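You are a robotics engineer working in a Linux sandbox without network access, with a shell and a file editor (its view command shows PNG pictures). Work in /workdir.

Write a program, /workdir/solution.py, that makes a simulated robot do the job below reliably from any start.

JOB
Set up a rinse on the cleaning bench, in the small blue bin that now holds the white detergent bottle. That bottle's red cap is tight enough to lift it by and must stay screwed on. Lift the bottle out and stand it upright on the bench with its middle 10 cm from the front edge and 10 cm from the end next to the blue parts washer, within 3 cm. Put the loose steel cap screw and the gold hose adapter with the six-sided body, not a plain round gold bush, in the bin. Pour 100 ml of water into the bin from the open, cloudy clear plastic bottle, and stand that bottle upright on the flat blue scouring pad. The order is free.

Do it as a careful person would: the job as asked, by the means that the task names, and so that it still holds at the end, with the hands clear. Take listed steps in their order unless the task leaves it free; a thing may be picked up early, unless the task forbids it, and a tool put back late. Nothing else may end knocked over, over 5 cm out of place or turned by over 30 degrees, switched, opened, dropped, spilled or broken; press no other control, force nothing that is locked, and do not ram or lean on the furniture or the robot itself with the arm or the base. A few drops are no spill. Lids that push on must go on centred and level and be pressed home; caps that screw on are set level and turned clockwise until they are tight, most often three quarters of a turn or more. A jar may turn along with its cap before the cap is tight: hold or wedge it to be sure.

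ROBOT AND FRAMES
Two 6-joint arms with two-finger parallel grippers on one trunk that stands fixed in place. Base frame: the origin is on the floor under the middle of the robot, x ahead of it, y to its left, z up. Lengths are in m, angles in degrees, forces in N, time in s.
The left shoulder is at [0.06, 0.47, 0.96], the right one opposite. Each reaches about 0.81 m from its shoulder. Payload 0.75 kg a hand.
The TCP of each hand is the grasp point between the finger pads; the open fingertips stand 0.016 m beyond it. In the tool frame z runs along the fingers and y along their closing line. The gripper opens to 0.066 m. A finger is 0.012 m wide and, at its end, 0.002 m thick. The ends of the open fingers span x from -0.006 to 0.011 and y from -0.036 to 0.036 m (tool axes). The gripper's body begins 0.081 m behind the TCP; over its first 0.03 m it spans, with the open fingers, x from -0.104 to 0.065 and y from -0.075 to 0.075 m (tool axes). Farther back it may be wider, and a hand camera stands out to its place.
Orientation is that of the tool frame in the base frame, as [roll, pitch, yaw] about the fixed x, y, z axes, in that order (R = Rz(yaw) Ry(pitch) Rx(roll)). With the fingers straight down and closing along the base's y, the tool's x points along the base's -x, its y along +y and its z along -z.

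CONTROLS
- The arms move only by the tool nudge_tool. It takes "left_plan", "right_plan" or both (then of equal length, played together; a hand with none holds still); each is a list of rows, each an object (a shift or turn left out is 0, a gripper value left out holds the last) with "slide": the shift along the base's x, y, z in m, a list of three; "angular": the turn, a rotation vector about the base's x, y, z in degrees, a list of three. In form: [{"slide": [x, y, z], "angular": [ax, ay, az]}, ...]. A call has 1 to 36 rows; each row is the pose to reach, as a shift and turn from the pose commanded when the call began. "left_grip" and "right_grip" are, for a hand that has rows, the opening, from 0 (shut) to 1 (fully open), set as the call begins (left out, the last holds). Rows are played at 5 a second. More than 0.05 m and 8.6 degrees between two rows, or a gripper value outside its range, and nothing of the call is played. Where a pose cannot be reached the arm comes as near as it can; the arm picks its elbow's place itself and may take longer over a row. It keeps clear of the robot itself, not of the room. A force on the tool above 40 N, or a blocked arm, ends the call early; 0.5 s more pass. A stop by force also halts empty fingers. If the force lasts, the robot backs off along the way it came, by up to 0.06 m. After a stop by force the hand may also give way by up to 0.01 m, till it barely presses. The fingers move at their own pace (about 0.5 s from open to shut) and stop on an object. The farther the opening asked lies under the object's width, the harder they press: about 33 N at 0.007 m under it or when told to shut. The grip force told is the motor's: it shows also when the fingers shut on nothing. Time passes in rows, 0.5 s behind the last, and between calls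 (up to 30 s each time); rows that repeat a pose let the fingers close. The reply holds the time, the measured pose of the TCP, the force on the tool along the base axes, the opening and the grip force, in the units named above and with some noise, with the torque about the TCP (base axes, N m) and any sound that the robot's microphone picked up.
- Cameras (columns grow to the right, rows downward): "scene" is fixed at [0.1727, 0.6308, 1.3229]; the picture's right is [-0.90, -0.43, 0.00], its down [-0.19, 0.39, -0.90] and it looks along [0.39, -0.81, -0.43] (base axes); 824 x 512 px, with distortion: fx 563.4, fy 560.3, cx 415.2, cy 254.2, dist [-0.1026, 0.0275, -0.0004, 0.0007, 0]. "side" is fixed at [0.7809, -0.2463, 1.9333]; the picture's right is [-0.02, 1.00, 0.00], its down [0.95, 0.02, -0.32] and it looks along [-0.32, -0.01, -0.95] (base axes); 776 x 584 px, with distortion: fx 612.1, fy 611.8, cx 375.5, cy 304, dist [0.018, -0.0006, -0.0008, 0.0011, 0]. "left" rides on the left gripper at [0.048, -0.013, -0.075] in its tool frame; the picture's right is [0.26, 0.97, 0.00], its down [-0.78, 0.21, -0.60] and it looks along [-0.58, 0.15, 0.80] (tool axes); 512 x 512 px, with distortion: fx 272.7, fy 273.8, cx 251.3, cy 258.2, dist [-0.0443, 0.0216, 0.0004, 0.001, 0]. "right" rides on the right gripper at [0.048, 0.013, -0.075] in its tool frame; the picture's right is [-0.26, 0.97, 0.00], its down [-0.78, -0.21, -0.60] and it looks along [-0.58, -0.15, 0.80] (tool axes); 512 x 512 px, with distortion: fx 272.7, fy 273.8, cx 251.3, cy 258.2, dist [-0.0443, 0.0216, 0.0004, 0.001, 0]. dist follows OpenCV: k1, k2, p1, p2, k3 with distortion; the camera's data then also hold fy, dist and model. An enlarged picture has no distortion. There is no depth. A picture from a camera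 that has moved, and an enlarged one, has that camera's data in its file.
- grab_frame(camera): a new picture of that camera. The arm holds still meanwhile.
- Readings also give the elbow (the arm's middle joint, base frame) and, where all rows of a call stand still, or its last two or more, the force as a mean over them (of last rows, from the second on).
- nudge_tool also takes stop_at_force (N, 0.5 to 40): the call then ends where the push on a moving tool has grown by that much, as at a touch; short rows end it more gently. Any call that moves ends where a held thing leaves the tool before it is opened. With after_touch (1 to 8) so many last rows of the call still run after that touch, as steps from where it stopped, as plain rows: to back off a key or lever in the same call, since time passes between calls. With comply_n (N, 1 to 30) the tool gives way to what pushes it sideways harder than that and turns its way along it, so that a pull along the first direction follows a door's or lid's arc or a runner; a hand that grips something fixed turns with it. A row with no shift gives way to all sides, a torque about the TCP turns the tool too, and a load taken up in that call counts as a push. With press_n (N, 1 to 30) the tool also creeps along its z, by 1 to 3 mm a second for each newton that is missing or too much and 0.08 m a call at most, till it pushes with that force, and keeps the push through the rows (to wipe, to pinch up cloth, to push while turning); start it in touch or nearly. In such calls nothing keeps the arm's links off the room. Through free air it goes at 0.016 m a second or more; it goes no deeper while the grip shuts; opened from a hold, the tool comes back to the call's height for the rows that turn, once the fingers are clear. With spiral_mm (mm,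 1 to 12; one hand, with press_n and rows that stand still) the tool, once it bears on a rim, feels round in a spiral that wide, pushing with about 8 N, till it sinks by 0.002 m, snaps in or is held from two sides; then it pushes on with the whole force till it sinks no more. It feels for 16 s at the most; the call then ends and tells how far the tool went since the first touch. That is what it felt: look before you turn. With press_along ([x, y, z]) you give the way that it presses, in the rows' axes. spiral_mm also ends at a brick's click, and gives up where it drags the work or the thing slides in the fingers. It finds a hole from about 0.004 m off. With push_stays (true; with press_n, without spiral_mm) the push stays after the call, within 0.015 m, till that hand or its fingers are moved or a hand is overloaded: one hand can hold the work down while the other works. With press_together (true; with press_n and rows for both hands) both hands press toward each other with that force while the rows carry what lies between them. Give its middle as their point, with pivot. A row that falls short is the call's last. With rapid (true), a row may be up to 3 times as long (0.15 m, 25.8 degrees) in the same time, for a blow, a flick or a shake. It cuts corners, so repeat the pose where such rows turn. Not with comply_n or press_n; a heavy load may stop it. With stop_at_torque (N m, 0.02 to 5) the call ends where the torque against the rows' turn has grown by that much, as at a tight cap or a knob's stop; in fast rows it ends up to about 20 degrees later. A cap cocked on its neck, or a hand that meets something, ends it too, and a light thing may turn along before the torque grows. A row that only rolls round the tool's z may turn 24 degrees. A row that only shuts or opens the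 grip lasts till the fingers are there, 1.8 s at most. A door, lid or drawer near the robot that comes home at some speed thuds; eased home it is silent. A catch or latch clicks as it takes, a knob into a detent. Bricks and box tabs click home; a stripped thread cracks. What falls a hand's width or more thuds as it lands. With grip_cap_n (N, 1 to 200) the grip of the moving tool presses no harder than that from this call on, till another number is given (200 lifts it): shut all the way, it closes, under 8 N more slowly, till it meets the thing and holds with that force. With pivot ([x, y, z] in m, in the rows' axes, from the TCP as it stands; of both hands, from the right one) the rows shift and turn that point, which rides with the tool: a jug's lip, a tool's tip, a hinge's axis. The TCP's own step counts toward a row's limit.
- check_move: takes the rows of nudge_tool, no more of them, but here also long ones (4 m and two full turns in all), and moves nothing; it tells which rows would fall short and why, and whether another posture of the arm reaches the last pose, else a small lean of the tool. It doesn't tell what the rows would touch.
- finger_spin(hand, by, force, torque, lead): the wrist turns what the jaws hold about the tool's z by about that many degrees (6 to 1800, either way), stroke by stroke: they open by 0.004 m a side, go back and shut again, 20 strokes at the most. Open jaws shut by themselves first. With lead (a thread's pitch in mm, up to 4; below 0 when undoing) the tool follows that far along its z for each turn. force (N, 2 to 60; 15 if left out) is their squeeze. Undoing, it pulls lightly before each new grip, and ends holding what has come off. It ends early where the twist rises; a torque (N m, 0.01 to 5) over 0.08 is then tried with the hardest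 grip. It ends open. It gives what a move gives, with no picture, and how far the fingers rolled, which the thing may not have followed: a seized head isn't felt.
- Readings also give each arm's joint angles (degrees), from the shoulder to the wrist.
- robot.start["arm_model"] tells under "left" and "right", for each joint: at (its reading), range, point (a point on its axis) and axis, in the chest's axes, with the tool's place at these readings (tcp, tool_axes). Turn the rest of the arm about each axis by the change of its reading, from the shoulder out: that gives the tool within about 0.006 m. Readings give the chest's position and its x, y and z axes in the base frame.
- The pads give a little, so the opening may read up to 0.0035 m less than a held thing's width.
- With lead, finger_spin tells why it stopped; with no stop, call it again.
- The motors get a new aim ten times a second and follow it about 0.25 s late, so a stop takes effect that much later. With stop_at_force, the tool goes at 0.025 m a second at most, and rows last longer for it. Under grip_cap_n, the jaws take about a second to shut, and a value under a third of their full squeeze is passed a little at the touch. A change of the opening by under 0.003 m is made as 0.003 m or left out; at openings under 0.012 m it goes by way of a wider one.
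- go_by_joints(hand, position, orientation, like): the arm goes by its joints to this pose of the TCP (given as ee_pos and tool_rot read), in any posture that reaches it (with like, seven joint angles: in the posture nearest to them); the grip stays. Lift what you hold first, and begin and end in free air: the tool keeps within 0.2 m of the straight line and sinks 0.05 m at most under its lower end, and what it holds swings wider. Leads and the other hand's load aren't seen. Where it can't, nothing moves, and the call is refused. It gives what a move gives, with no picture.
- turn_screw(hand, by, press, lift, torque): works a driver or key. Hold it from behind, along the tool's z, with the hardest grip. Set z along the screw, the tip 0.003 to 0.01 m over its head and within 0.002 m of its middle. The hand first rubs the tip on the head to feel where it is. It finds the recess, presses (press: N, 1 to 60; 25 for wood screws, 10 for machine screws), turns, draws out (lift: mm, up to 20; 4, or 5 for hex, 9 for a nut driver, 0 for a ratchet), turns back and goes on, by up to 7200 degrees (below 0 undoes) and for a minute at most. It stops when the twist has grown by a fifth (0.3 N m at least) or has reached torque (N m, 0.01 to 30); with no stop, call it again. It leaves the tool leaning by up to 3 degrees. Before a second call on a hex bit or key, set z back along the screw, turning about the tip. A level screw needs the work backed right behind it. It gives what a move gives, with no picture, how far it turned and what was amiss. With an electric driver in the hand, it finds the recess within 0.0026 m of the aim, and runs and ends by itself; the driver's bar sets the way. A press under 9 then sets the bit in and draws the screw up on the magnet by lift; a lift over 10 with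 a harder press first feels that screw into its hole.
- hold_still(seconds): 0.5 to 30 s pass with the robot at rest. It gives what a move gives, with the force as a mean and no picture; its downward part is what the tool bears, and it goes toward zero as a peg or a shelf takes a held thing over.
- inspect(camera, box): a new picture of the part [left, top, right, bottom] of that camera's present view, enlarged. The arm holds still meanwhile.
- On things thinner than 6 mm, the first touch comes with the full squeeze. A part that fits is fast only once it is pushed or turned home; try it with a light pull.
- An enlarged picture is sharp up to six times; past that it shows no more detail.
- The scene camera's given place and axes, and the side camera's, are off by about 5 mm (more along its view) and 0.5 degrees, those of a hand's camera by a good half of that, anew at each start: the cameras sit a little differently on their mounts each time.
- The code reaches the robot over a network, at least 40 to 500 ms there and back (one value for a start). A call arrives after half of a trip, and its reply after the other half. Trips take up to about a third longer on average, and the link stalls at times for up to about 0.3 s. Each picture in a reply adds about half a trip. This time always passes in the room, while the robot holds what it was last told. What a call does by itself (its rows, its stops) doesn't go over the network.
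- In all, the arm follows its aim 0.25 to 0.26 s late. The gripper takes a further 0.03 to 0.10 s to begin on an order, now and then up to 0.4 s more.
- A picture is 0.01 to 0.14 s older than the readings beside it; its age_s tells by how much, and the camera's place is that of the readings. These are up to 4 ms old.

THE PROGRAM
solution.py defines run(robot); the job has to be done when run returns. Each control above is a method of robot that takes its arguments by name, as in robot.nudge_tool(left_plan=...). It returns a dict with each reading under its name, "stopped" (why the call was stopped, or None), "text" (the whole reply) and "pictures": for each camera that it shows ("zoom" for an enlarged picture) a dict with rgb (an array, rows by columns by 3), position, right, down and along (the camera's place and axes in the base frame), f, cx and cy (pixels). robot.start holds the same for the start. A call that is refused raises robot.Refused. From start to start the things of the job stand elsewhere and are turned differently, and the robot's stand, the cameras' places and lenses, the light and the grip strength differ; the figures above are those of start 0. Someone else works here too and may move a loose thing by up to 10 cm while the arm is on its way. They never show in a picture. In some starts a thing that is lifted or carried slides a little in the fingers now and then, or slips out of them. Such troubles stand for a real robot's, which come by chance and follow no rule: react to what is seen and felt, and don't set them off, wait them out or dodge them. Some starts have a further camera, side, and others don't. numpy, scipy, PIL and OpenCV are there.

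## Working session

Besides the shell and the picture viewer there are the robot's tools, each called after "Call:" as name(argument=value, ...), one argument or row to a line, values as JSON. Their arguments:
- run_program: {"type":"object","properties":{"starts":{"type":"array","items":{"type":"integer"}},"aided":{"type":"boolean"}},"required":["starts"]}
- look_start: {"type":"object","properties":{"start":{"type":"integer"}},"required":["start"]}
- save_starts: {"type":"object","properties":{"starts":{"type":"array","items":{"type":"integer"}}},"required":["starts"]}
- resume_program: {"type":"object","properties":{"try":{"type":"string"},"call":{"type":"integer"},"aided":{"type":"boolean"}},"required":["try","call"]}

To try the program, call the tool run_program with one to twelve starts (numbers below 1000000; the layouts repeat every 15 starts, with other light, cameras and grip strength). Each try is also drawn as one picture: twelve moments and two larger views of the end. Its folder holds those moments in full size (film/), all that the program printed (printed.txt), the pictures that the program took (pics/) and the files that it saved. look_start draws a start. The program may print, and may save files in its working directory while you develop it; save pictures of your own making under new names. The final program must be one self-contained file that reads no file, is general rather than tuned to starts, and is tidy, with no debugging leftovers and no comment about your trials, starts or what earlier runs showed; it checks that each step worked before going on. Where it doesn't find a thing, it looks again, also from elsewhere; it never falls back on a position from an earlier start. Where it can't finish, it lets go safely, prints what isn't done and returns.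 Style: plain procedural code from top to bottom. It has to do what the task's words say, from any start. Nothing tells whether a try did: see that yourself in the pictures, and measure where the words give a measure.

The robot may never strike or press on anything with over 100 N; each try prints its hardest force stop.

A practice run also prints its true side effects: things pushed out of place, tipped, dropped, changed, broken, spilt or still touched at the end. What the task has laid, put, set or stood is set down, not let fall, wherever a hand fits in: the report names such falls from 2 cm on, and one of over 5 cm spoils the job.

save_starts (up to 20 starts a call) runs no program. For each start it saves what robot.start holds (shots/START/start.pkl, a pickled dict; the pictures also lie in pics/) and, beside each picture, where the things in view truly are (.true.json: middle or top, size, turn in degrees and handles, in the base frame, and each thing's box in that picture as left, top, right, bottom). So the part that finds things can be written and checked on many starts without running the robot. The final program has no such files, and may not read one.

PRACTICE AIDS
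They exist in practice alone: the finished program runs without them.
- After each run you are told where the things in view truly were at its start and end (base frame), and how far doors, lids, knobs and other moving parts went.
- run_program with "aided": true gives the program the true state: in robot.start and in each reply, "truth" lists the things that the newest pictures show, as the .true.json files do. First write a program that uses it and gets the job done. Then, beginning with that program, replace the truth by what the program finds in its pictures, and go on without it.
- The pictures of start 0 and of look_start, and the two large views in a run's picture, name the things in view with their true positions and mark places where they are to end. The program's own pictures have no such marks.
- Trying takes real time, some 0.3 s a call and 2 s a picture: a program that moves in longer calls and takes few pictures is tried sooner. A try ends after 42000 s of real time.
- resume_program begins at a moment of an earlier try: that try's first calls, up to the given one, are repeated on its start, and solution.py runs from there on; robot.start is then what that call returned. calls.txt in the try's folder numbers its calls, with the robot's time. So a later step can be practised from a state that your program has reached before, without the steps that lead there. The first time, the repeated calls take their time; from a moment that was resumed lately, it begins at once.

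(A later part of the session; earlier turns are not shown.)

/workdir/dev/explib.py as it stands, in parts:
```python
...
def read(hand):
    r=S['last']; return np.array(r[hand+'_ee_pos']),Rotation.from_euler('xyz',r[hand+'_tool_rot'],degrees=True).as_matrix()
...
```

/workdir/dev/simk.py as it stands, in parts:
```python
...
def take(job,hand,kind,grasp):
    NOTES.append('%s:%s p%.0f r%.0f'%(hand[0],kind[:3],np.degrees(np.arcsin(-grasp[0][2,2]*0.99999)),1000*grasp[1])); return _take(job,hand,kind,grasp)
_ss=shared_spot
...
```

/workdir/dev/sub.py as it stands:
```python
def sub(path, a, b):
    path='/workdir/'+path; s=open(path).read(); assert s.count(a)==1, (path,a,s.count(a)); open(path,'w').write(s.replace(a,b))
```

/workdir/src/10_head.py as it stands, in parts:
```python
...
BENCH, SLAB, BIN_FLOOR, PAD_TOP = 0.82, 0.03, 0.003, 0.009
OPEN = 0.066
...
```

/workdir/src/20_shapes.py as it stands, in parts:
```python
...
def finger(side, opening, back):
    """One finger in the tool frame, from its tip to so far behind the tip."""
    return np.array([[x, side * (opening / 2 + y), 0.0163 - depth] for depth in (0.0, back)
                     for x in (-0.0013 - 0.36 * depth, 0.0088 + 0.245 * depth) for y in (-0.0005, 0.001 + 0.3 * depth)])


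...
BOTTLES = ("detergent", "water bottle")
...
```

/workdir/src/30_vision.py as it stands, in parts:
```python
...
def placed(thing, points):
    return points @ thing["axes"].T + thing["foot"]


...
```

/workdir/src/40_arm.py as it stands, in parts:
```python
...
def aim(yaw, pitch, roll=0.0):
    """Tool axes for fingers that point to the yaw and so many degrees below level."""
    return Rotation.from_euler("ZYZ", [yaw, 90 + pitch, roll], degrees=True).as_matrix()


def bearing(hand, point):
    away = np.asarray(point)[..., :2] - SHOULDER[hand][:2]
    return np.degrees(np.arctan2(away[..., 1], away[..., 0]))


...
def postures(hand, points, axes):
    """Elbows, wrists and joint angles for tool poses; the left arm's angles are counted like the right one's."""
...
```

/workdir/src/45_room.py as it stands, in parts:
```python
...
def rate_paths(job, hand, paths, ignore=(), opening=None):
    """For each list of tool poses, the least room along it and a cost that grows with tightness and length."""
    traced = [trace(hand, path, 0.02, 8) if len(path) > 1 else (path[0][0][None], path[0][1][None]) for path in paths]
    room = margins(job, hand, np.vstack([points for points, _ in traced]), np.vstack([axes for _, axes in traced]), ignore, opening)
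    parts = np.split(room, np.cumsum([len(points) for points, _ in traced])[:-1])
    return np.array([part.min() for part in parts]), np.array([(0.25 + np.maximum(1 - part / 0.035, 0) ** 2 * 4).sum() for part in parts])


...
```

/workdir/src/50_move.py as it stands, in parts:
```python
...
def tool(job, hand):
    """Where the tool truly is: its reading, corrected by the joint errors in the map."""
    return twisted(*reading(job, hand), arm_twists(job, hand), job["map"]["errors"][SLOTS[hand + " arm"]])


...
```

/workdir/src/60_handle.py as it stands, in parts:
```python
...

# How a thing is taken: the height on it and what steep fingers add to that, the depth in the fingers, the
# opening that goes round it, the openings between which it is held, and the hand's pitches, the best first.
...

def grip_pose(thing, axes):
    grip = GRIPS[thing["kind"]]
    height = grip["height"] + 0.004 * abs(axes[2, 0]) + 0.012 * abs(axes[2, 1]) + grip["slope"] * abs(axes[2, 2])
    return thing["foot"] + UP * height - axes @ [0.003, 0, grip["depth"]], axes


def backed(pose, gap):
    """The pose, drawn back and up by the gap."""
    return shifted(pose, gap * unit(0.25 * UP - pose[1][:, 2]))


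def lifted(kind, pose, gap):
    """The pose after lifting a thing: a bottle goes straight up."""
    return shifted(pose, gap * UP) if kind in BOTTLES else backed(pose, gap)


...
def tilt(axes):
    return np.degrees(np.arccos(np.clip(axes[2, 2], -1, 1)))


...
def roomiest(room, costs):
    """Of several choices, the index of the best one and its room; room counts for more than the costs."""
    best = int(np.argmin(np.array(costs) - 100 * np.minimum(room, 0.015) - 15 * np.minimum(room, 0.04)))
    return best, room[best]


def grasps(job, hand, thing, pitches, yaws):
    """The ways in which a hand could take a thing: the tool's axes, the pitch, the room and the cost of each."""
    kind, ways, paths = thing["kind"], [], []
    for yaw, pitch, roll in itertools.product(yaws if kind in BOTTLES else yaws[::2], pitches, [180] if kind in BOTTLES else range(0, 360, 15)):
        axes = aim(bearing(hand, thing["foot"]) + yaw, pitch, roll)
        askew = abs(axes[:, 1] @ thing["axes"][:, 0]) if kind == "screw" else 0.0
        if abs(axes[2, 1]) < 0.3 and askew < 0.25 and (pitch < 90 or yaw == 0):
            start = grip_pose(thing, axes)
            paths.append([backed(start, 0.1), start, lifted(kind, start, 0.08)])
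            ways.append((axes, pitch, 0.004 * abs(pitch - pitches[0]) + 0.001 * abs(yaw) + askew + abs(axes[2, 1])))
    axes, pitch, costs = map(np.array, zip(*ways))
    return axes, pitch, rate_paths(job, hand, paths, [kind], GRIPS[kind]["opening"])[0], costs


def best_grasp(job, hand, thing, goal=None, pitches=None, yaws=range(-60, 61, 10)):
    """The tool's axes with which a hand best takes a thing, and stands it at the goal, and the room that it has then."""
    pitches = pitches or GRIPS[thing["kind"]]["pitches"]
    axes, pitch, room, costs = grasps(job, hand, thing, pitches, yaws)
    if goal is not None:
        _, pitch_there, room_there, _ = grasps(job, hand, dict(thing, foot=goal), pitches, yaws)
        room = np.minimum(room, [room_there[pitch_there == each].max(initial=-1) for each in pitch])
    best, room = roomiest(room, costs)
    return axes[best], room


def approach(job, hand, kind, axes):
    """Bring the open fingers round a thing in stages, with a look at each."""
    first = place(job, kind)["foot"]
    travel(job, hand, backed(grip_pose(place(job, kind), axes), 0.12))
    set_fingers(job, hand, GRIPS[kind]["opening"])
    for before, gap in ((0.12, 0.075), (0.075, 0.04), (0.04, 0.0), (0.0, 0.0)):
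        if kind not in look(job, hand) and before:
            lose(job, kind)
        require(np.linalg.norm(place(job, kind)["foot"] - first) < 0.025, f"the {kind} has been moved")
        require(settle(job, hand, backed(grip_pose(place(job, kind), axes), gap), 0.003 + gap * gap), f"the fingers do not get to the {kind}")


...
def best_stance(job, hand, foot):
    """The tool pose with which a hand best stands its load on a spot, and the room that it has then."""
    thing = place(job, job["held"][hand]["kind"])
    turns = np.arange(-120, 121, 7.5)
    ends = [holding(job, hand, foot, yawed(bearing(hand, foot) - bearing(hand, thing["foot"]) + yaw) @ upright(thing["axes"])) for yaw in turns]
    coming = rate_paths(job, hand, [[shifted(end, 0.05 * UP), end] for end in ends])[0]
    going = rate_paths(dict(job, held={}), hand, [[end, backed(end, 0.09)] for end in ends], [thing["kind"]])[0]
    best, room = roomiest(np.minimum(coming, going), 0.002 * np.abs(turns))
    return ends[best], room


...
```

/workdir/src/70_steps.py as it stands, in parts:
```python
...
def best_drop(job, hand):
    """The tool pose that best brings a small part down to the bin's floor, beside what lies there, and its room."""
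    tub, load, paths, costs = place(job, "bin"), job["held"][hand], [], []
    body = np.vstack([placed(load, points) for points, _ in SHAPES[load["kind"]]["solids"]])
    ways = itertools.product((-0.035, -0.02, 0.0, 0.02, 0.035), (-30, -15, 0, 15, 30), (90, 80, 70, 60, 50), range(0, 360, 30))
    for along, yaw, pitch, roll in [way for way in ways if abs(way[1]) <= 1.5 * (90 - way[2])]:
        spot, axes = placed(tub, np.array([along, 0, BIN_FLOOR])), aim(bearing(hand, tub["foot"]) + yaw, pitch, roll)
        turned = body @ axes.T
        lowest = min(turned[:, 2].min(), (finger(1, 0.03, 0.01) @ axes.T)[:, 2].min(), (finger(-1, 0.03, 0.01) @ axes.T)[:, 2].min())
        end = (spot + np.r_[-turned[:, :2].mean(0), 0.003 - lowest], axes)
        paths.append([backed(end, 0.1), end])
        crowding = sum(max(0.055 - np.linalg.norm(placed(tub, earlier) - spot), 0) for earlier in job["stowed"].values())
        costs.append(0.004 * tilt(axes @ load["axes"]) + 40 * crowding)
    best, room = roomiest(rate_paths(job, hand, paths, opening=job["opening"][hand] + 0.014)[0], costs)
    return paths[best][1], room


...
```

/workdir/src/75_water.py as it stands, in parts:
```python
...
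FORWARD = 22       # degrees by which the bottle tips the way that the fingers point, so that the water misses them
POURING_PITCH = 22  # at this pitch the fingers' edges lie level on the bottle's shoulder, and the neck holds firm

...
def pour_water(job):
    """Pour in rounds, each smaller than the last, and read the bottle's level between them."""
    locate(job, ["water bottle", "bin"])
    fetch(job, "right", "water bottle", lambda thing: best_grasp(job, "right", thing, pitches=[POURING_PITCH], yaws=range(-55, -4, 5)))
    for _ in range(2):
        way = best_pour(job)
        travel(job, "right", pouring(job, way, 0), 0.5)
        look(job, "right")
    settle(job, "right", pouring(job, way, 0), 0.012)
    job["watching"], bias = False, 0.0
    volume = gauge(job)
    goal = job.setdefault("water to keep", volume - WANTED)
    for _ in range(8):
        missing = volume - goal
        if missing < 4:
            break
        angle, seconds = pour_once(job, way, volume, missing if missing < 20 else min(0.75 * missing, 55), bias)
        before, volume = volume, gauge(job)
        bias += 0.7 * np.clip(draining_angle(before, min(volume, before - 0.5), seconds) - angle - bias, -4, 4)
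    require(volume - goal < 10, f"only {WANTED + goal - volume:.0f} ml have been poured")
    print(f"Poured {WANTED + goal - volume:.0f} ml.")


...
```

```bash
cd /workdir && python - <<'EOF'
exec(open('dev/sub.py').read())
sub('src/60_handle.py','''    """The ways in which a hand could take a thing: the tool's axes, the pitch, the room and the cost of each."""''',
'''    """The ways in which a hand could take a thing: the tool's axes, the family, the room and the cost of each.

    While it carries a bottle, the hand keeps its pitch and the side to which its wrist is bent: that is the family.
    """''')
sub('src/60_handle.py','ways.append((axes, pitch, 0.004','ways.append((axes, -pitch if kind in BOTTLES and yaw < 0 else pitch, 0.004')
sub('src/60_handle.py','''    axes, pitch, costs = map(np.array, zip(*ways))
    return axes, pitch, rate''','''    axes, families, costs = map(np.array, zip(*ways))
    return axes, families, rate''')
sub('src/60_handle.py','''    axes, pitch, room, costs = grasps(job, hand, thing, pitches, yaws)''','''    axes, families, room, costs = grasps(job, hand, thing, pitches, yaws)''')
sub('src/60_handle.py','''        _, pitch_there, room_there, _ = grasps(job, hand, dict(thing, foot=goal), pitches, yaws)
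        room = np.minimum(room, [room_there[pitch_there == each].max(initial=-1) for each in pitch])''','''        _, families_there, room_there, _ = grasps(job, hand, dict(thing, foot=goal), pitches, yaws)
        room = np.minimum(room, [room_there[families_there == family].max(initial=-1) for family in families])''')
sub('src/60_handle.py','''    best, room = roomiest(np.minimum(coming, going), 0.002 * np.abs(turns))
''','''    rolls = postures(hand, *map(np.array, zip(tool(job, hand), *ends)))[2][:, 6]
    unwinding = (rolls[1:] * rolls[0] < 0) & (thing["kind"] in BOTTLES)
    best, room = roomiest(np.minimum(coming, going) - unwinding, 0.002 * np.abs(turns))
''')
sub('src/60_handle.py','turns = np.arange(-120, 121, 7.5)','turns = np.arange(-60, 61, 5)')
EOF
cat > dev/simall.sh <<'EOF'
#!/bin/bash
cd /workdir; (python dev/simk.py 1 2 3 4 5 6 7 "$@" > /tmp/a.txt 2>&1 &  python dev/simk.py 8 9 10 11 12 13 14 0 "$@" > /tmp/b.txt 2>&1; wait); cat /tmp/a.txt /tmp/b.txt | cut -c1-${W:-260} | awk '!s[$0]++'
EOF
chmod +x dev/simall.sh; dev/simall.sh
```

```text
1 r:det p15 r9 r:ada p70 r38 drop p60 t10 r3 r:scr p70 r9 drop p50 t58 r-2 spot(46,-10) l:wat p30 r18 r:wat p22 r45 pour (0.025, 0.12, 6) r9 spot(43,4) l:wat p22 r10  | calls 126 t 319 cpu 30
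    gap -2 r <lambda>>stow>settle>nudge | stretch 0.593 r <lambda>>stow>settle>nudge | dq 18 pour_water>pour_once>tip>nudge
2 l:det p25 r25 r:ada p50 r16 drop p70 t24 r18 r:scr p80 r35 drop p80 t20 r11 r:wat p22 r30 pour (0.0, 0.12, 12) r25 spot(35,9) l:wat p50 r10  | calls 103 t 241 cpu 19
    gap 12 l r_bottle>set_down>release>withdraw>nudge | stretch 0.570 r <lambda>>stow>travel>move | dq 13 pour_water>pour_once>tip>nudge
3 r:det p15 r16 r:ada p50 r29 drop p70 t24 r16 r:scr p70 r26 drop p80 t10 r13 r:wat p22 r44 pour (0.0, 0.13, 0) r33 spot(35,4) l:wat p60 r8  | calls 101 t 227 cpu 20
    gap 12 r stand_detergent>take | stretch 0.564 l stand_water_bottle>set_down>travel>move | dq 11 pour_water>pour_once>tip>nudge
4 l:det p15 r18 r:ada p50 r23 drop p70 t24 r16 r:scr p80 r23 drop p70 t17 r10 r:wat p22 r33 pour (0.0, 0.13, 6) r27 spot(47,9) l:wat p60 r10  | calls 102 t 233 cpu 21
    gap 9 r <lambda>>stow>settle>nudge | stretch 0.566 r <lambda>>stow>travel>move | dq 12 pour_water>pour_once>tip>nudge
5 r:det p15 r16 r:ada p60 r43 drop p90 t30 r6 r:scr p90 r38 drop p70 t20 r9 r:wat p22 r50 pour (0.0, 0.12, -18) r21 spot(56,1) l:wat p30 r18  | calls 101 t 232 cpu 20
    gap 7 r <lambda>>stow>settle>nudge | stretch 0.582 r <lambda>>stow>travel>move | dq 8 pour_water>pour_once>tip>nudge
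6 r:det p15 r30 r:ada p80 r39 drop p80 t5 r15 r:scr p90 r33 drop p90 t0 r9 r:wat p22 r40 pour (0.0, 0.13, -12) r35 spot(56,-1) l:wat p30 r14  | calls 101 t 222 cpu 22
    gap 9 r <lambda>>stow>settle>nudge | stretch 0.552 l stand_water_bottle>fetch>take>nudge | dq 9 pour_water>pour_once>tip>nudge
7 r:det p15 r16 r:ada p60 r22 drop p80 t39 r18 r:scr p80 r40 drop p80 t20 r11 r:wat p22 r31 pour (0.0, 0.13, 6) r35 spot(35,4) l:wat p40 r9  | calls 103 t 235 cpu 18
    gap 12 r stand_detergent>take>nudge | stretch 0.565 l stand_water_bottle>set_down>travel>move | dq 14 etch>take>approach>travel>move
8 r:det p15 r16 r:ada p60 r37 drop p70 t16 r16 r:scr p70 r18 drop p60 t31 r11 r:wat p22 r31 pour (0.0, 0.12, 6) r25 spot(35,4) l:wat p40 r36  | calls 102 t 243 cpu 21
    gap 11 r <lambda>>stow>release | stretch 0.559 r <lambda>>stow>settle>nudge | dq 14 pour_water>pour_once>tip>nudge
9 l:det p25 r26 r:ada p50 r33 drop p70 t24 r18 r:scr p70 r42 drop p70 t34 r12 r:wat p22 r30 pour (0.0, 0.12, 12) r25 spot(35,9) l:wat p40 r12  | calls 103 t 239 cpu 19
    gap 12 l stand_detergent>take>nudge | stretch 0.559 r <lambda>>stow>travel>move | dq 13 pour_water>pour_once>tip>nudge
10 l:det p15 r16 r:ada p70 r33 drop p80 t12 r9 r:scr p80 r30 drop p70 t11 r3 r:wat p22 r28 pour (0.0, 0.13, 0) r24 spot(50,6) l:wat p30 r20  | calls 103 t 234 cpu 23
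    gap 3 r <lambda>>stow>settle>nudge | stretch 0.572 r <lambda>>stow>travel>move | dq 11 pour_water>pour_once>tip>nudge
11 r:det p15 r30 r:ada p60 r35 drop p70 t43 r19 r:scr p80 r40 drop p90 t10 r14 r:wat p22 r21 pour (0.0, 0.13, -12) r35 spot(35,-1) spot(35,-15) r:wat p30 r51 l:wat p30 r21  | calls 122 t 282 cpu 27
    gap 12 r stand_detergent>take | stretch 0.557 r <lambda>>stow>travel>move | dq 9 pour_water>pour_once>tip>nudge
12 r:det p15 r30 r:ada p80 r38 drop p70 t29 r18 r:scr p90 r54 drop p70 t20 r12 r:wat p22 r39 pour (0.0, 0.13, 0) r33 spot(35,-1) l:wat p30 r22  | calls 102 t 230 cpu 21
    gap 11 l stand_water_bottle>set_down>travel>move | stretch 0.564 r <lambda>>stow>travel>move | dq 13 pour_water>pour_once>tip>nudge
13 r:det p15 r30 r:ada p80 r36 drop p70 t26 r18 r:scr p60 r18 drop p80 t20 r13 r:wat p22 r44 pour (0.0, 0.13, -12) r35 spot(53,-4) l:wat p22 r8  | calls 101 t 225 cpu 21
    gap 8 l _bottle>fetch>take>approach>settle>nudge | stretch 0.555 l stand_water_bottle>fetch>take>nudge | dq 10 etch>take>approach>travel>move
14 r:det p15 r16 r:ada p70 r20 drop p70 t20 r21 r:scr p80 r16 drop p90 t10 r7 r:wat p22 r44 pour (0.0, 0.12, -6) r25 spot(35,4) l:wat p30 r9  | calls 102 t 237 cpu 20
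    gap 7 r <lambda>>stow>settle>nudge | stretch 0.574 r <lambda>>stow>travel>move | dq 11 _water_bottle>fetch>take>nudge
0 r:det p15 r20 r:ada p80 r32 drop p70 t26 r17 r:scr p80 r45 drop p70 t30 r13 r:wat p22 r45 pour (0.0, 0.13, 0) r35 spot(40,-1) l:wat p40 r15  | calls 102 t 226 cpu 19
    gap 12 r stand_detergent>take | stretch 0.573 l stand_water_bottle>set_down>travel>move | dq 14 pour_water>pour_once>tip>nudge
```

```bash
cd /workdir && python - <<'EOF'
exec(open('dev/sub.py').read())
sub('src/60_handle.py','pitches, [180] if kind in BOTTLES else range(0, 360, 15)):','pitches, (180, 0) if kind in BOTTLES else range(0, 360, 15)):')
sub('src/60_handle.py','''ways.append((axes, -pitch if kind in BOTTLES and yaw < 0 else pitch, 0.004 * abs(pitch - pitches[0]) + 0.001 * abs(yaw) + askew + abs(axes[2, 1])))''',
'''cost = 0.004 * abs(pitch - pitches[0]) + 0.001 * abs(yaw) + askew + abs(axes[2, 1]) + 0.15 * (kind in BOTTLES and not roll)
            ways.append((axes, pitch + np.sign(yaw) * roll * (kind in BOTTLES), cost))''')
sub('src/60_handle.py','''(rolls[1:] * rolls[0] < 0) & (thing["kind"] in BOTTLES)''','''(rolls[1:] * rolls[0] < 0) & (thing["kind"] in BOTTLES) & (tool(job, hand)[1][2, 0] > 0)''')
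sub('dev/simk.py',"'%s:%s p%.0f r%.0f'%(hand[0],kind[:3],","'%s:%s%s p%.0f r%.0f'%(hand[0],kind[:3],'-UNDER' if kind in BOTTLES and grasp[0][2,0]<0 else '',")
EOF
W=400 dev/simall.sh | sed -e 's/r:ada.*r:scr p[0-9]* r[0-9]* drop p[0-9]* t[0-9]* r-*[0-9]*//' | cut -c1-220
```

```text
1 r:det p15 r9  spot(49,4) l:wat-UNDER p30 r17 TROUBLE the left hand has no room to set the water bottle down spot(55,15) spot(43,4) l:wat-UNDER p30 r25 r:wat p22 r41 pour (0.025, 0.12, 6) r9 spot(43,4) l:wat p22 r10  | 
    gap -2 l pour_water>fetch>set_down>lower>nudge | stretch 0.593 r <lambda>>stow>settle>nudge | dq 24 ter>fetch>set_down>travel>move
2 l:det p25 r25  r:wat p22 r30 pour (0.0, 0.12, 12) r25 spot(35,9) l:wat-UNDER p30 r42  | calls 104 t 239 cpu 20
    gap 8 l r_bottle>set_down>release>withdraw>nudge | stretch 0.570 r <lambda>>stow>travel>move | dq 13 et_down>release>withdraw>nudge
3 r:det p15 r16  r:wat p22 r44 pour (0.0, 0.13, 0) r33 spot(35,4) l:wat-UNDER p30 r37  | calls 101 t 220 cpu 22
    gap 12 r stand_detergent>take | stretch 0.552 r <lambda>>stow>travel>move | dq 11 pour_water>pour_once>tip>nudge
4 l:det p15 r18  r:wat p22 r33 pour (0.0, 0.13, 6) r27 spot(35,9) l:wat-UNDER p30 r42  | calls 102 t 234 cpu 23
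    gap 6 l r_bottle>set_down>release>withdraw>nudge | stretch 0.580 l r_bottle>set_down>release>withdraw>nudge | dq 12 pour_water>pour_once>tip>nudge
5 r:det p15 r16  r:wat p22 r50 pour (0.0, 0.12, -18) r21 spot(56,1) l:wat p30 r18  | calls 101 t 232 cpu 22
    gap 7 r <lambda>>stow>settle>nudge | stretch 0.582 r <lambda>>stow>travel>move | dq 8 pour_water>pour_once>tip>nudge
6 r:det p15 r30  r:wat p22 r40 pour (0.0, 0.13, -12) r35 spot(56,-1) l:wat p30 r14  | calls 101 t 222 cpu 25
    gap 9 r <lambda>>stow>settle>nudge | stretch 0.552 l stand_water_bottle>fetch>take>nudge | dq 9 pour_water>pour_once>tip>nudge
7 r:det p15 r16  r:wat p22 r31 pour (0.0, 0.13, 6) r35 spot(35,4) l:wat-UNDER p30 r28  | calls 103 t 229 cpu 18
    gap 12 r stand_detergent>take>nudge | stretch 0.553 r <lambda>>stow>travel>move | dq 14 etch>take>approach>travel>move
8 r:det p15 r16  r:wat p22 r31 pour (0.0, 0.12, 6) r25 spot(35,4) l:wat p40 r36  | calls 102 t 243 cpu 23
    gap 11 r <lambda>>stow>release | stretch 0.559 r <lambda>>stow>settle>nudge | dq 14 pour_water>pour_once>tip>nudge
9 l:det p25 r26  r:wat p22 r30 pour (0.0, 0.12, 12) r25 spot(35,9) l:wat-UNDER p30 r42  | calls 102 t 233 cpu 20
    gap 12 l stand_detergent>take>nudge | stretch 0.559 r <lambda>>stow>travel>move | dq 13 pour_water>pour_once>tip>nudge
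10 l:det p15 r16  r:wat p22 r28 pour (0.0, 0.13, 0) r24 spot(35,9) l:wat-UNDER p30 r42  | calls 103 t 232 cpu 27
    gap 3 r <lambda>>stow>settle>nudge | stretch 0.572 r <lambda>>stow>travel>move | dq 11 pour_water>pour_once>tip>nudge
11 r:det p15 r30  r:wat p22 r21 pour (0.0, 0.13, -12) r35 spot(35,-1) l:wat-UNDER p22 r28  | calls 103 t 233 cpu 24
    gap 12 r stand_detergent>take | stretch 0.557 r <lambda>>stow>travel>move | dq 17 er_bottle>set_down>travel>move
12 r:det p15 r30  r:wat p22 r39 pour (0.0, 0.13, 0) r33 spot(35,-1) l:wat p30 r22  | calls 102 t 230 cpu 23
    gap 11 l stand_water_bottle>set_down>travel>move | stretch 0.564 r <lambda>>stow>travel>move | dq 13 pour_water>pour_once>tip>nudge
13 r:det p15 r30  r:wat p22 r44 pour (0.0, 0.13, -12) r35 spot(35,-1) l:wat-UNDER p22 r41  | calls 102 t 225 cpu 24
    gap 10 l stand_water_bottle>set_down>travel>move | stretch 0.535 l stand_water_bottle>set_down>travel>move | dq 13 er_bottle>set_down>travel>move
14 r:det p15 r16  r:wat p22 r44 pour (0.0, 0.12, -6) r25 spot(35,4) l:wat-UNDER p22 r27  | calls 102 t 231 cpu 21
    gap 7 r <lambda>>stow>settle>nudge | stretch 0.574 r <lambda>>stow>travel>move | dq 14 er_bottle>set_down>travel>move
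0 r:det p15 r20  r:wat p22 r45 pour (0.0, 0.13, 0) r35 spot(40,-1) l:wat-UNDER p22 r39  | calls 101 t 218 cpu 23
    gap 12 r stand_detergent>take | stretch 0.554 r <lambda>>stow>travel>move | dq 15 er_bottle>set_down>travel>move
```

```bash
cd /workdir && python - <<'EOF'
exec(open('dev/sub.py').read())
s=open('src/60_handle.py').read()
a=s.index('# How a thing is taken'); b=s.index('def grip_pose')
s=s[:a]+'''# How a thing is taken: the height on it and what steep fingers add to that, the depth in the fingers, the opening
# that goes round it, the openings between which it is held, and the hand's yaws, pitches and rolls, the best first.
GRIPS = {"detergent": dict(height=0.1945, slope=0.0, depth=-0.002, opening=OPEN, widths=(0.033, 0.044),
                           ways=(range(-60, 61, 10), (25, 15, 35, 45), (180, 0))),
         "water bottle": dict(height=0.1288, slope=0.01, depth=0.007, opening=OPEN, widths=(0.047, 0.061),
                              ways=(range(-60, 61, 10), (30, 22, 40, 50), (180, 0))),
         "adapter": dict(height=0.02, slope=0.0, depth=0.01, opening=0.046, widths=(0.012, 0.033),
                         ways=(range(-60, 61, 20), (80, 90, 70, 60, 50, 40), range(0, 360, 15))),
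         "screw": dict(height=0.008, slope=0.0, depth=0.0105, opening=0.036, widths=(0.005, 0.021),
                       ways=(range(-60, 61, 20), (80, 90, 70, 60, 50), range(0, 360, 15)))}


'''+s[b:]
a=s.index('def grasps'); b=s.index('def approach')
s=s[:a]+'''def grasps(job, hand, thing, ways):
    """The ways in which a hand could take a thing: the tool's axes, the family, the room and the cost of each.

    A hand that carries a bottle keeps its pitch and its roll and, with its camera on top, the side
    to which its wrist is bent: that is the family.
    """
    kind, found, paths = thing["kind"], [], []
    for yaw, pitch, roll in itertools.product(*ways):
        axes = aim(bearing(hand, thing["foot"]) + yaw, pitch, roll)
        askew = abs(axes[:, 1] @ thing["axes"][:, 0]) if kind == "screw" else 0.0
        if abs(axes[2, 1]) < 0.3 and askew < 0.25 and (pitch < 90 or yaw == 0):
            start = grip_pose(thing, axes)
            paths.append([backed(start, 0.1), start, lifted(kind, start, 0.08)])
            cost = 0.004 * abs(pitch - ways[1][0]) + 0.001 * abs(yaw) + askew + abs(axes[2, 1]) + 0.1 * (kind in BOTTLES and not roll)
            found.append((axes, pitch + np.sign(yaw) * roll * (kind in BOTTLES), cost))
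    axes, families, costs = map(np.array, zip(*found))
    return axes, families, rate_paths(job, hand, paths, [kind], GRIPS[kind]["opening"])[0], costs


def best_grasp(job, hand, thing, goal=None, ways=None):
    """The tool's axes with which a hand best takes a thing, and stands it at the goal, and the room that it has then."""
    ways = ways or GRIPS[thing["kind"]]["ways"]
    axes, families, room, costs = grasps(job, hand, thing, ways)
    if goal is not None:
        _, families_there, room_there, _ = grasps(job, hand, dict(thing, foot=goal), ways)
        room = np.minimum(room, [room_there[families_there == family].max(initial=-1) for family in families])
    best, room = roomiest(room, costs)
    return axes[best], room


'''+s[b:]
open('src/60_handle.py','w').write(s)
sub('src/60_handle.py','turns = np.arange(-60, 61, 5)','turns = np.arange(-120, 121, 5)')
sub('src/60_handle.py','0.002 * np.abs(turns))','0.001 * np.abs(turns))')
sub('src/75_water.py','pitches=[POURING_PITCH], yaws=range(-55, -4, 5)','ways=POURING_GRIP')
sub('src/75_water.py','''POURING_PITCH = 22  # at this pitch the fingers' edges lie level on the bottle's shoulder, and the neck holds firm''','''POURING_GRIP = (range(-55, -4, 5), [22], [180])  # the fingers' edges then lie level on the shoulder, and the neck holds firm''')
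s=open('src/70_steps.py').read()
a=s.index('    ways = itertools.product((-0.035'); b=s.index('    best, room = roomiest')
s=s[:a]+'''    ways = itertools.product((-0.035, -0.02, 0.0, 0.02, 0.035), (-30, -15, 0, 15, 30), (90, 80, 70, 60, 50), range(0, 360, 30), (0.003, 0.011))
    for along, yaw, pitch, roll, clear in [way for way in ways if abs(way[1]) <= 1.5 * (90 - way[2])]:
        spot, axes = placed(tub, np.array([along, 0, BIN_FLOOR])), aim(bearing(hand, tub["foot"]) + yaw, pitch, roll)
        turned = body @ axes.T
        lowest = min(turned[:, 2].min(), (tips @ axes.T)[:, 2].min())
        fall = turned[:, 2].mean() - lowest + clear - (body @ load["axes"])[:, 2].std() - 0.003
        end = (spot + np.r_[-turned[:, :2].mean(0), clear - lowest], axes)
        paths.append([backed(end, 0.1), end])
        crowding = sum(max(0.055 - np.linalg.norm(placed(tub, earlier) - spot), 0) for earlier in job["stowed"].values())
        costs.append(0.002 * tilt(axes @ load["axes"]) + (fall / 0.02) ** 2 + 40 * crowding)
'''+s[b:]
s=s.replace('''    ways = itertools.product((-0.035''','''    tips = np.vstack([finger(side, job["opening"][hand] + 0.014, 0.01) for side in (1, -1)])
    ways = itertools.product((-0.035''')
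s=s.replace('''        fall = turned[:, 2].mean() - lowest + clear - (body @ load["axes"])[:, 2].std() - 0.003
''','''        fall = turned[:, 2].mean() - lowest + clear - np.ptp(body @ load["axes"], axis=0)[2] / 2
''')
open('src/70_steps.py','w').write(s)
EOF
W=400 dev/simall.sh | sed -e 's/r:ada p[0-9]* r[0-9]*//' -e 's/r:scr p[0-9]* r[0-9]*//' | cut -c1-220
```

```text
1 r:det p15 r9  drop p60 t10 r3  drop p50 t58 r-2 spot(49,4) l:wat-UNDER p30 r17 r:wat p22 r34 pour (0.025, 0.12, 6) r9 spot(43,4) l:wat p22 r10  | calls 126 t 315 cpu 39
    gap -2 r <lambda>>stow>settle>nudge | stretch 0.593 r <lambda>>stow>settle>nudge | dq 18 pour_water>pour_once>tip>nudge
2 l:det p25 r25  drop p70 t24 r18  drop p80 t20 r11 r:wat p22 r30 pour (0.0, 0.12, 12) r25 spot(35,9) l:wat-UNDER p30 r42  | calls 103 t 236 cpu 21
    gap 12 l stand_detergent>take | stretch 0.570 r <lambda>>stow>travel>move | dq 13 pour_water>pour_once>tip>nudge
3 r:det p15 r16  drop p70 t24 r16  drop p80 t10 r13 r:wat p22 r44 pour (0.0, 0.13, 0) r33 spot(35,4) l:wat-UNDER p30 r37  | calls 101 t 220 cpu 22
    gap 12 r stand_detergent>take | stretch 0.552 r <lambda>>stow>travel>move | dq 11 pour_water>pour_once>tip>nudge
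4 l:det p15 r18  drop p70 t24 r16  drop p70 t17 r10 r:wat p22 r33 pour (0.0, 0.13, 6) r27 spot(35,9) l:wat-UNDER p30 r42  | calls 102 t 232 cpu 25
    gap 9 r <lambda>>stow>settle>nudge | stretch 0.566 r <lambda>>stow>travel>move | dq 12 pour_water>pour_once>tip>nudge
5 r:det p15 r16  drop p80 t22 r11  drop p70 t20 r9 r:wat p22 r50 pour (0.0, 0.12, -18) r21 spot(56,1) l:wat p30 r18  | calls 101 t 229 cpu 25
    gap 7 r <lambda>>stow>settle>nudge | stretch 0.553 r <lambda>>stow>travel>move | dq 8 pour_water>pour_once>tip>nudge
6 r:det p15 r30  drop p80 t5 r15  drop p70 t20 r15 r:wat p22 r40 pour (0.0, 0.13, -12) r35 spot(56,-1) l:wat p30 r14  | calls 101 t 220 cpu 27
    gap 12 r stand_detergent>take | stretch 0.552 l stand_water_bottle>fetch>take>nudge | dq 9 pour_water>pour_once>tip>nudge
7 r:det p15 r16  drop p70 t48 r16  drop p80 t20 r16 r:wat p22 r31 pour (0.0, 0.13, 6) r35 spot(35,4) l:wat-UNDER p30 r28  | calls 102 t 223 cpu 21
    gap 12 r stand_detergent>take>nudge | stretch 0.545 r stand_detergent>set_down>travel>move | dq 14 etch>take>approach>travel>move
8 r:det p15 r16  drop p70 t16 r16  drop p80 t11 r8 r:wat p22 r31 pour (0.0, 0.12, 6) r25 spot(35,4) l:wat p40 r36  | calls 103 t 246 cpu 26
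    gap 9 r <lambda>>stow>release>withdraw>nudge | stretch 0.576 r <lambda>>stow>travel>move | dq 14 pour_water>pour_once>tip>nudge
9 l:det p25 r26  drop p70 t24 r18  drop p80 t12 r8 r:wat p22 r30 pour (0.0, 0.12, 12) r25 spot(35,9) l:wat-UNDER p30 r42  | calls 102 t 228 cpu 21
    gap 10 r <lambda>>stow>settle>nudge | stretch 0.565 r <lambda>>stow>travel>move | dq 13 pour_water>pour_once>tip>nudge
10 l:det p15 r16  drop p80 t12 r9  drop p70 t11 r3 r:wat p22 r28 pour (0.0, 0.13, 0) r24 spot(35,9) l:wat-UNDER p30 r42  | calls 103 t 232 cpu 25
    gap 2 r <lambda>>stow>settle>nudge | stretch 0.572 r <lambda>>stow>travel>move | dq 11 pour_water>pour_once>tip>nudge
11 r:det p15 r30  drop p70 t43 r19  drop p90 t10 r14 r:wat p22 r21 pour (0.0, 0.13, -12) r35 spot(35,-1) l:wat-UNDER p22 r28  | calls 103 t 233 cpu 24
    gap 12 r stand_detergent>take | stretch 0.557 r <lambda>>stow>travel>move | dq 17 er_bottle>set_down>travel>move
12 r:det p15 r30  drop p70 t29 r18  drop p80 t10 r11 r:wat p22 r39 pour (0.0, 0.13, 0) r33 spot(35,-1) l:wat p30 r22  | calls 102 t 230 cpu 25
    gap 11 l stand_water_bottle>set_down>travel>move | stretch 0.554 r <lambda>>stow>travel>move | dq 13 pour_water>pour_once>tip>nudge
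13 r:det p15 r30  drop p90 t10 r15  drop p70 t21 r12 r:wat p22 r44 pour (0.0, 0.13, -12) r35 spot(35,-1) l:wat-UNDER p22 r41  | calls 101 t 221 cpu 26
    gap 12 r stand_detergent>take | stretch 0.558 r <lambda>>stow>travel>move | dq 15 er_bottle>set_down>travel>move
14 r:det p15 r16  drop p70 t20 r21  drop p90 t10 r7 r:wat p22 r44 pour (0.0, 0.12, -6) r25 spot(35,4) l:wat-UNDER p22 r27  | calls 102 t 231 cpu 24
    gap 7 r <lambda>>stow>settle>nudge | stretch 0.574 r <lambda>>stow>travel>move | dq 14 er_bottle>set_down>travel>move
0 r:det p15 r20  drop p70 t26 r17  drop p70 t30 r13 r:wat p22 r45 pour (0.0, 0.13, 0) r35 spot(40,-1) l:wat-UNDER p22 r39  | calls 101 t 218 cpu 26
    gap 12 r stand_detergent>take | stretch 0.554 r <lambda>>stow>travel>move | dq 15 er_bottle>set_down>travel>move
```

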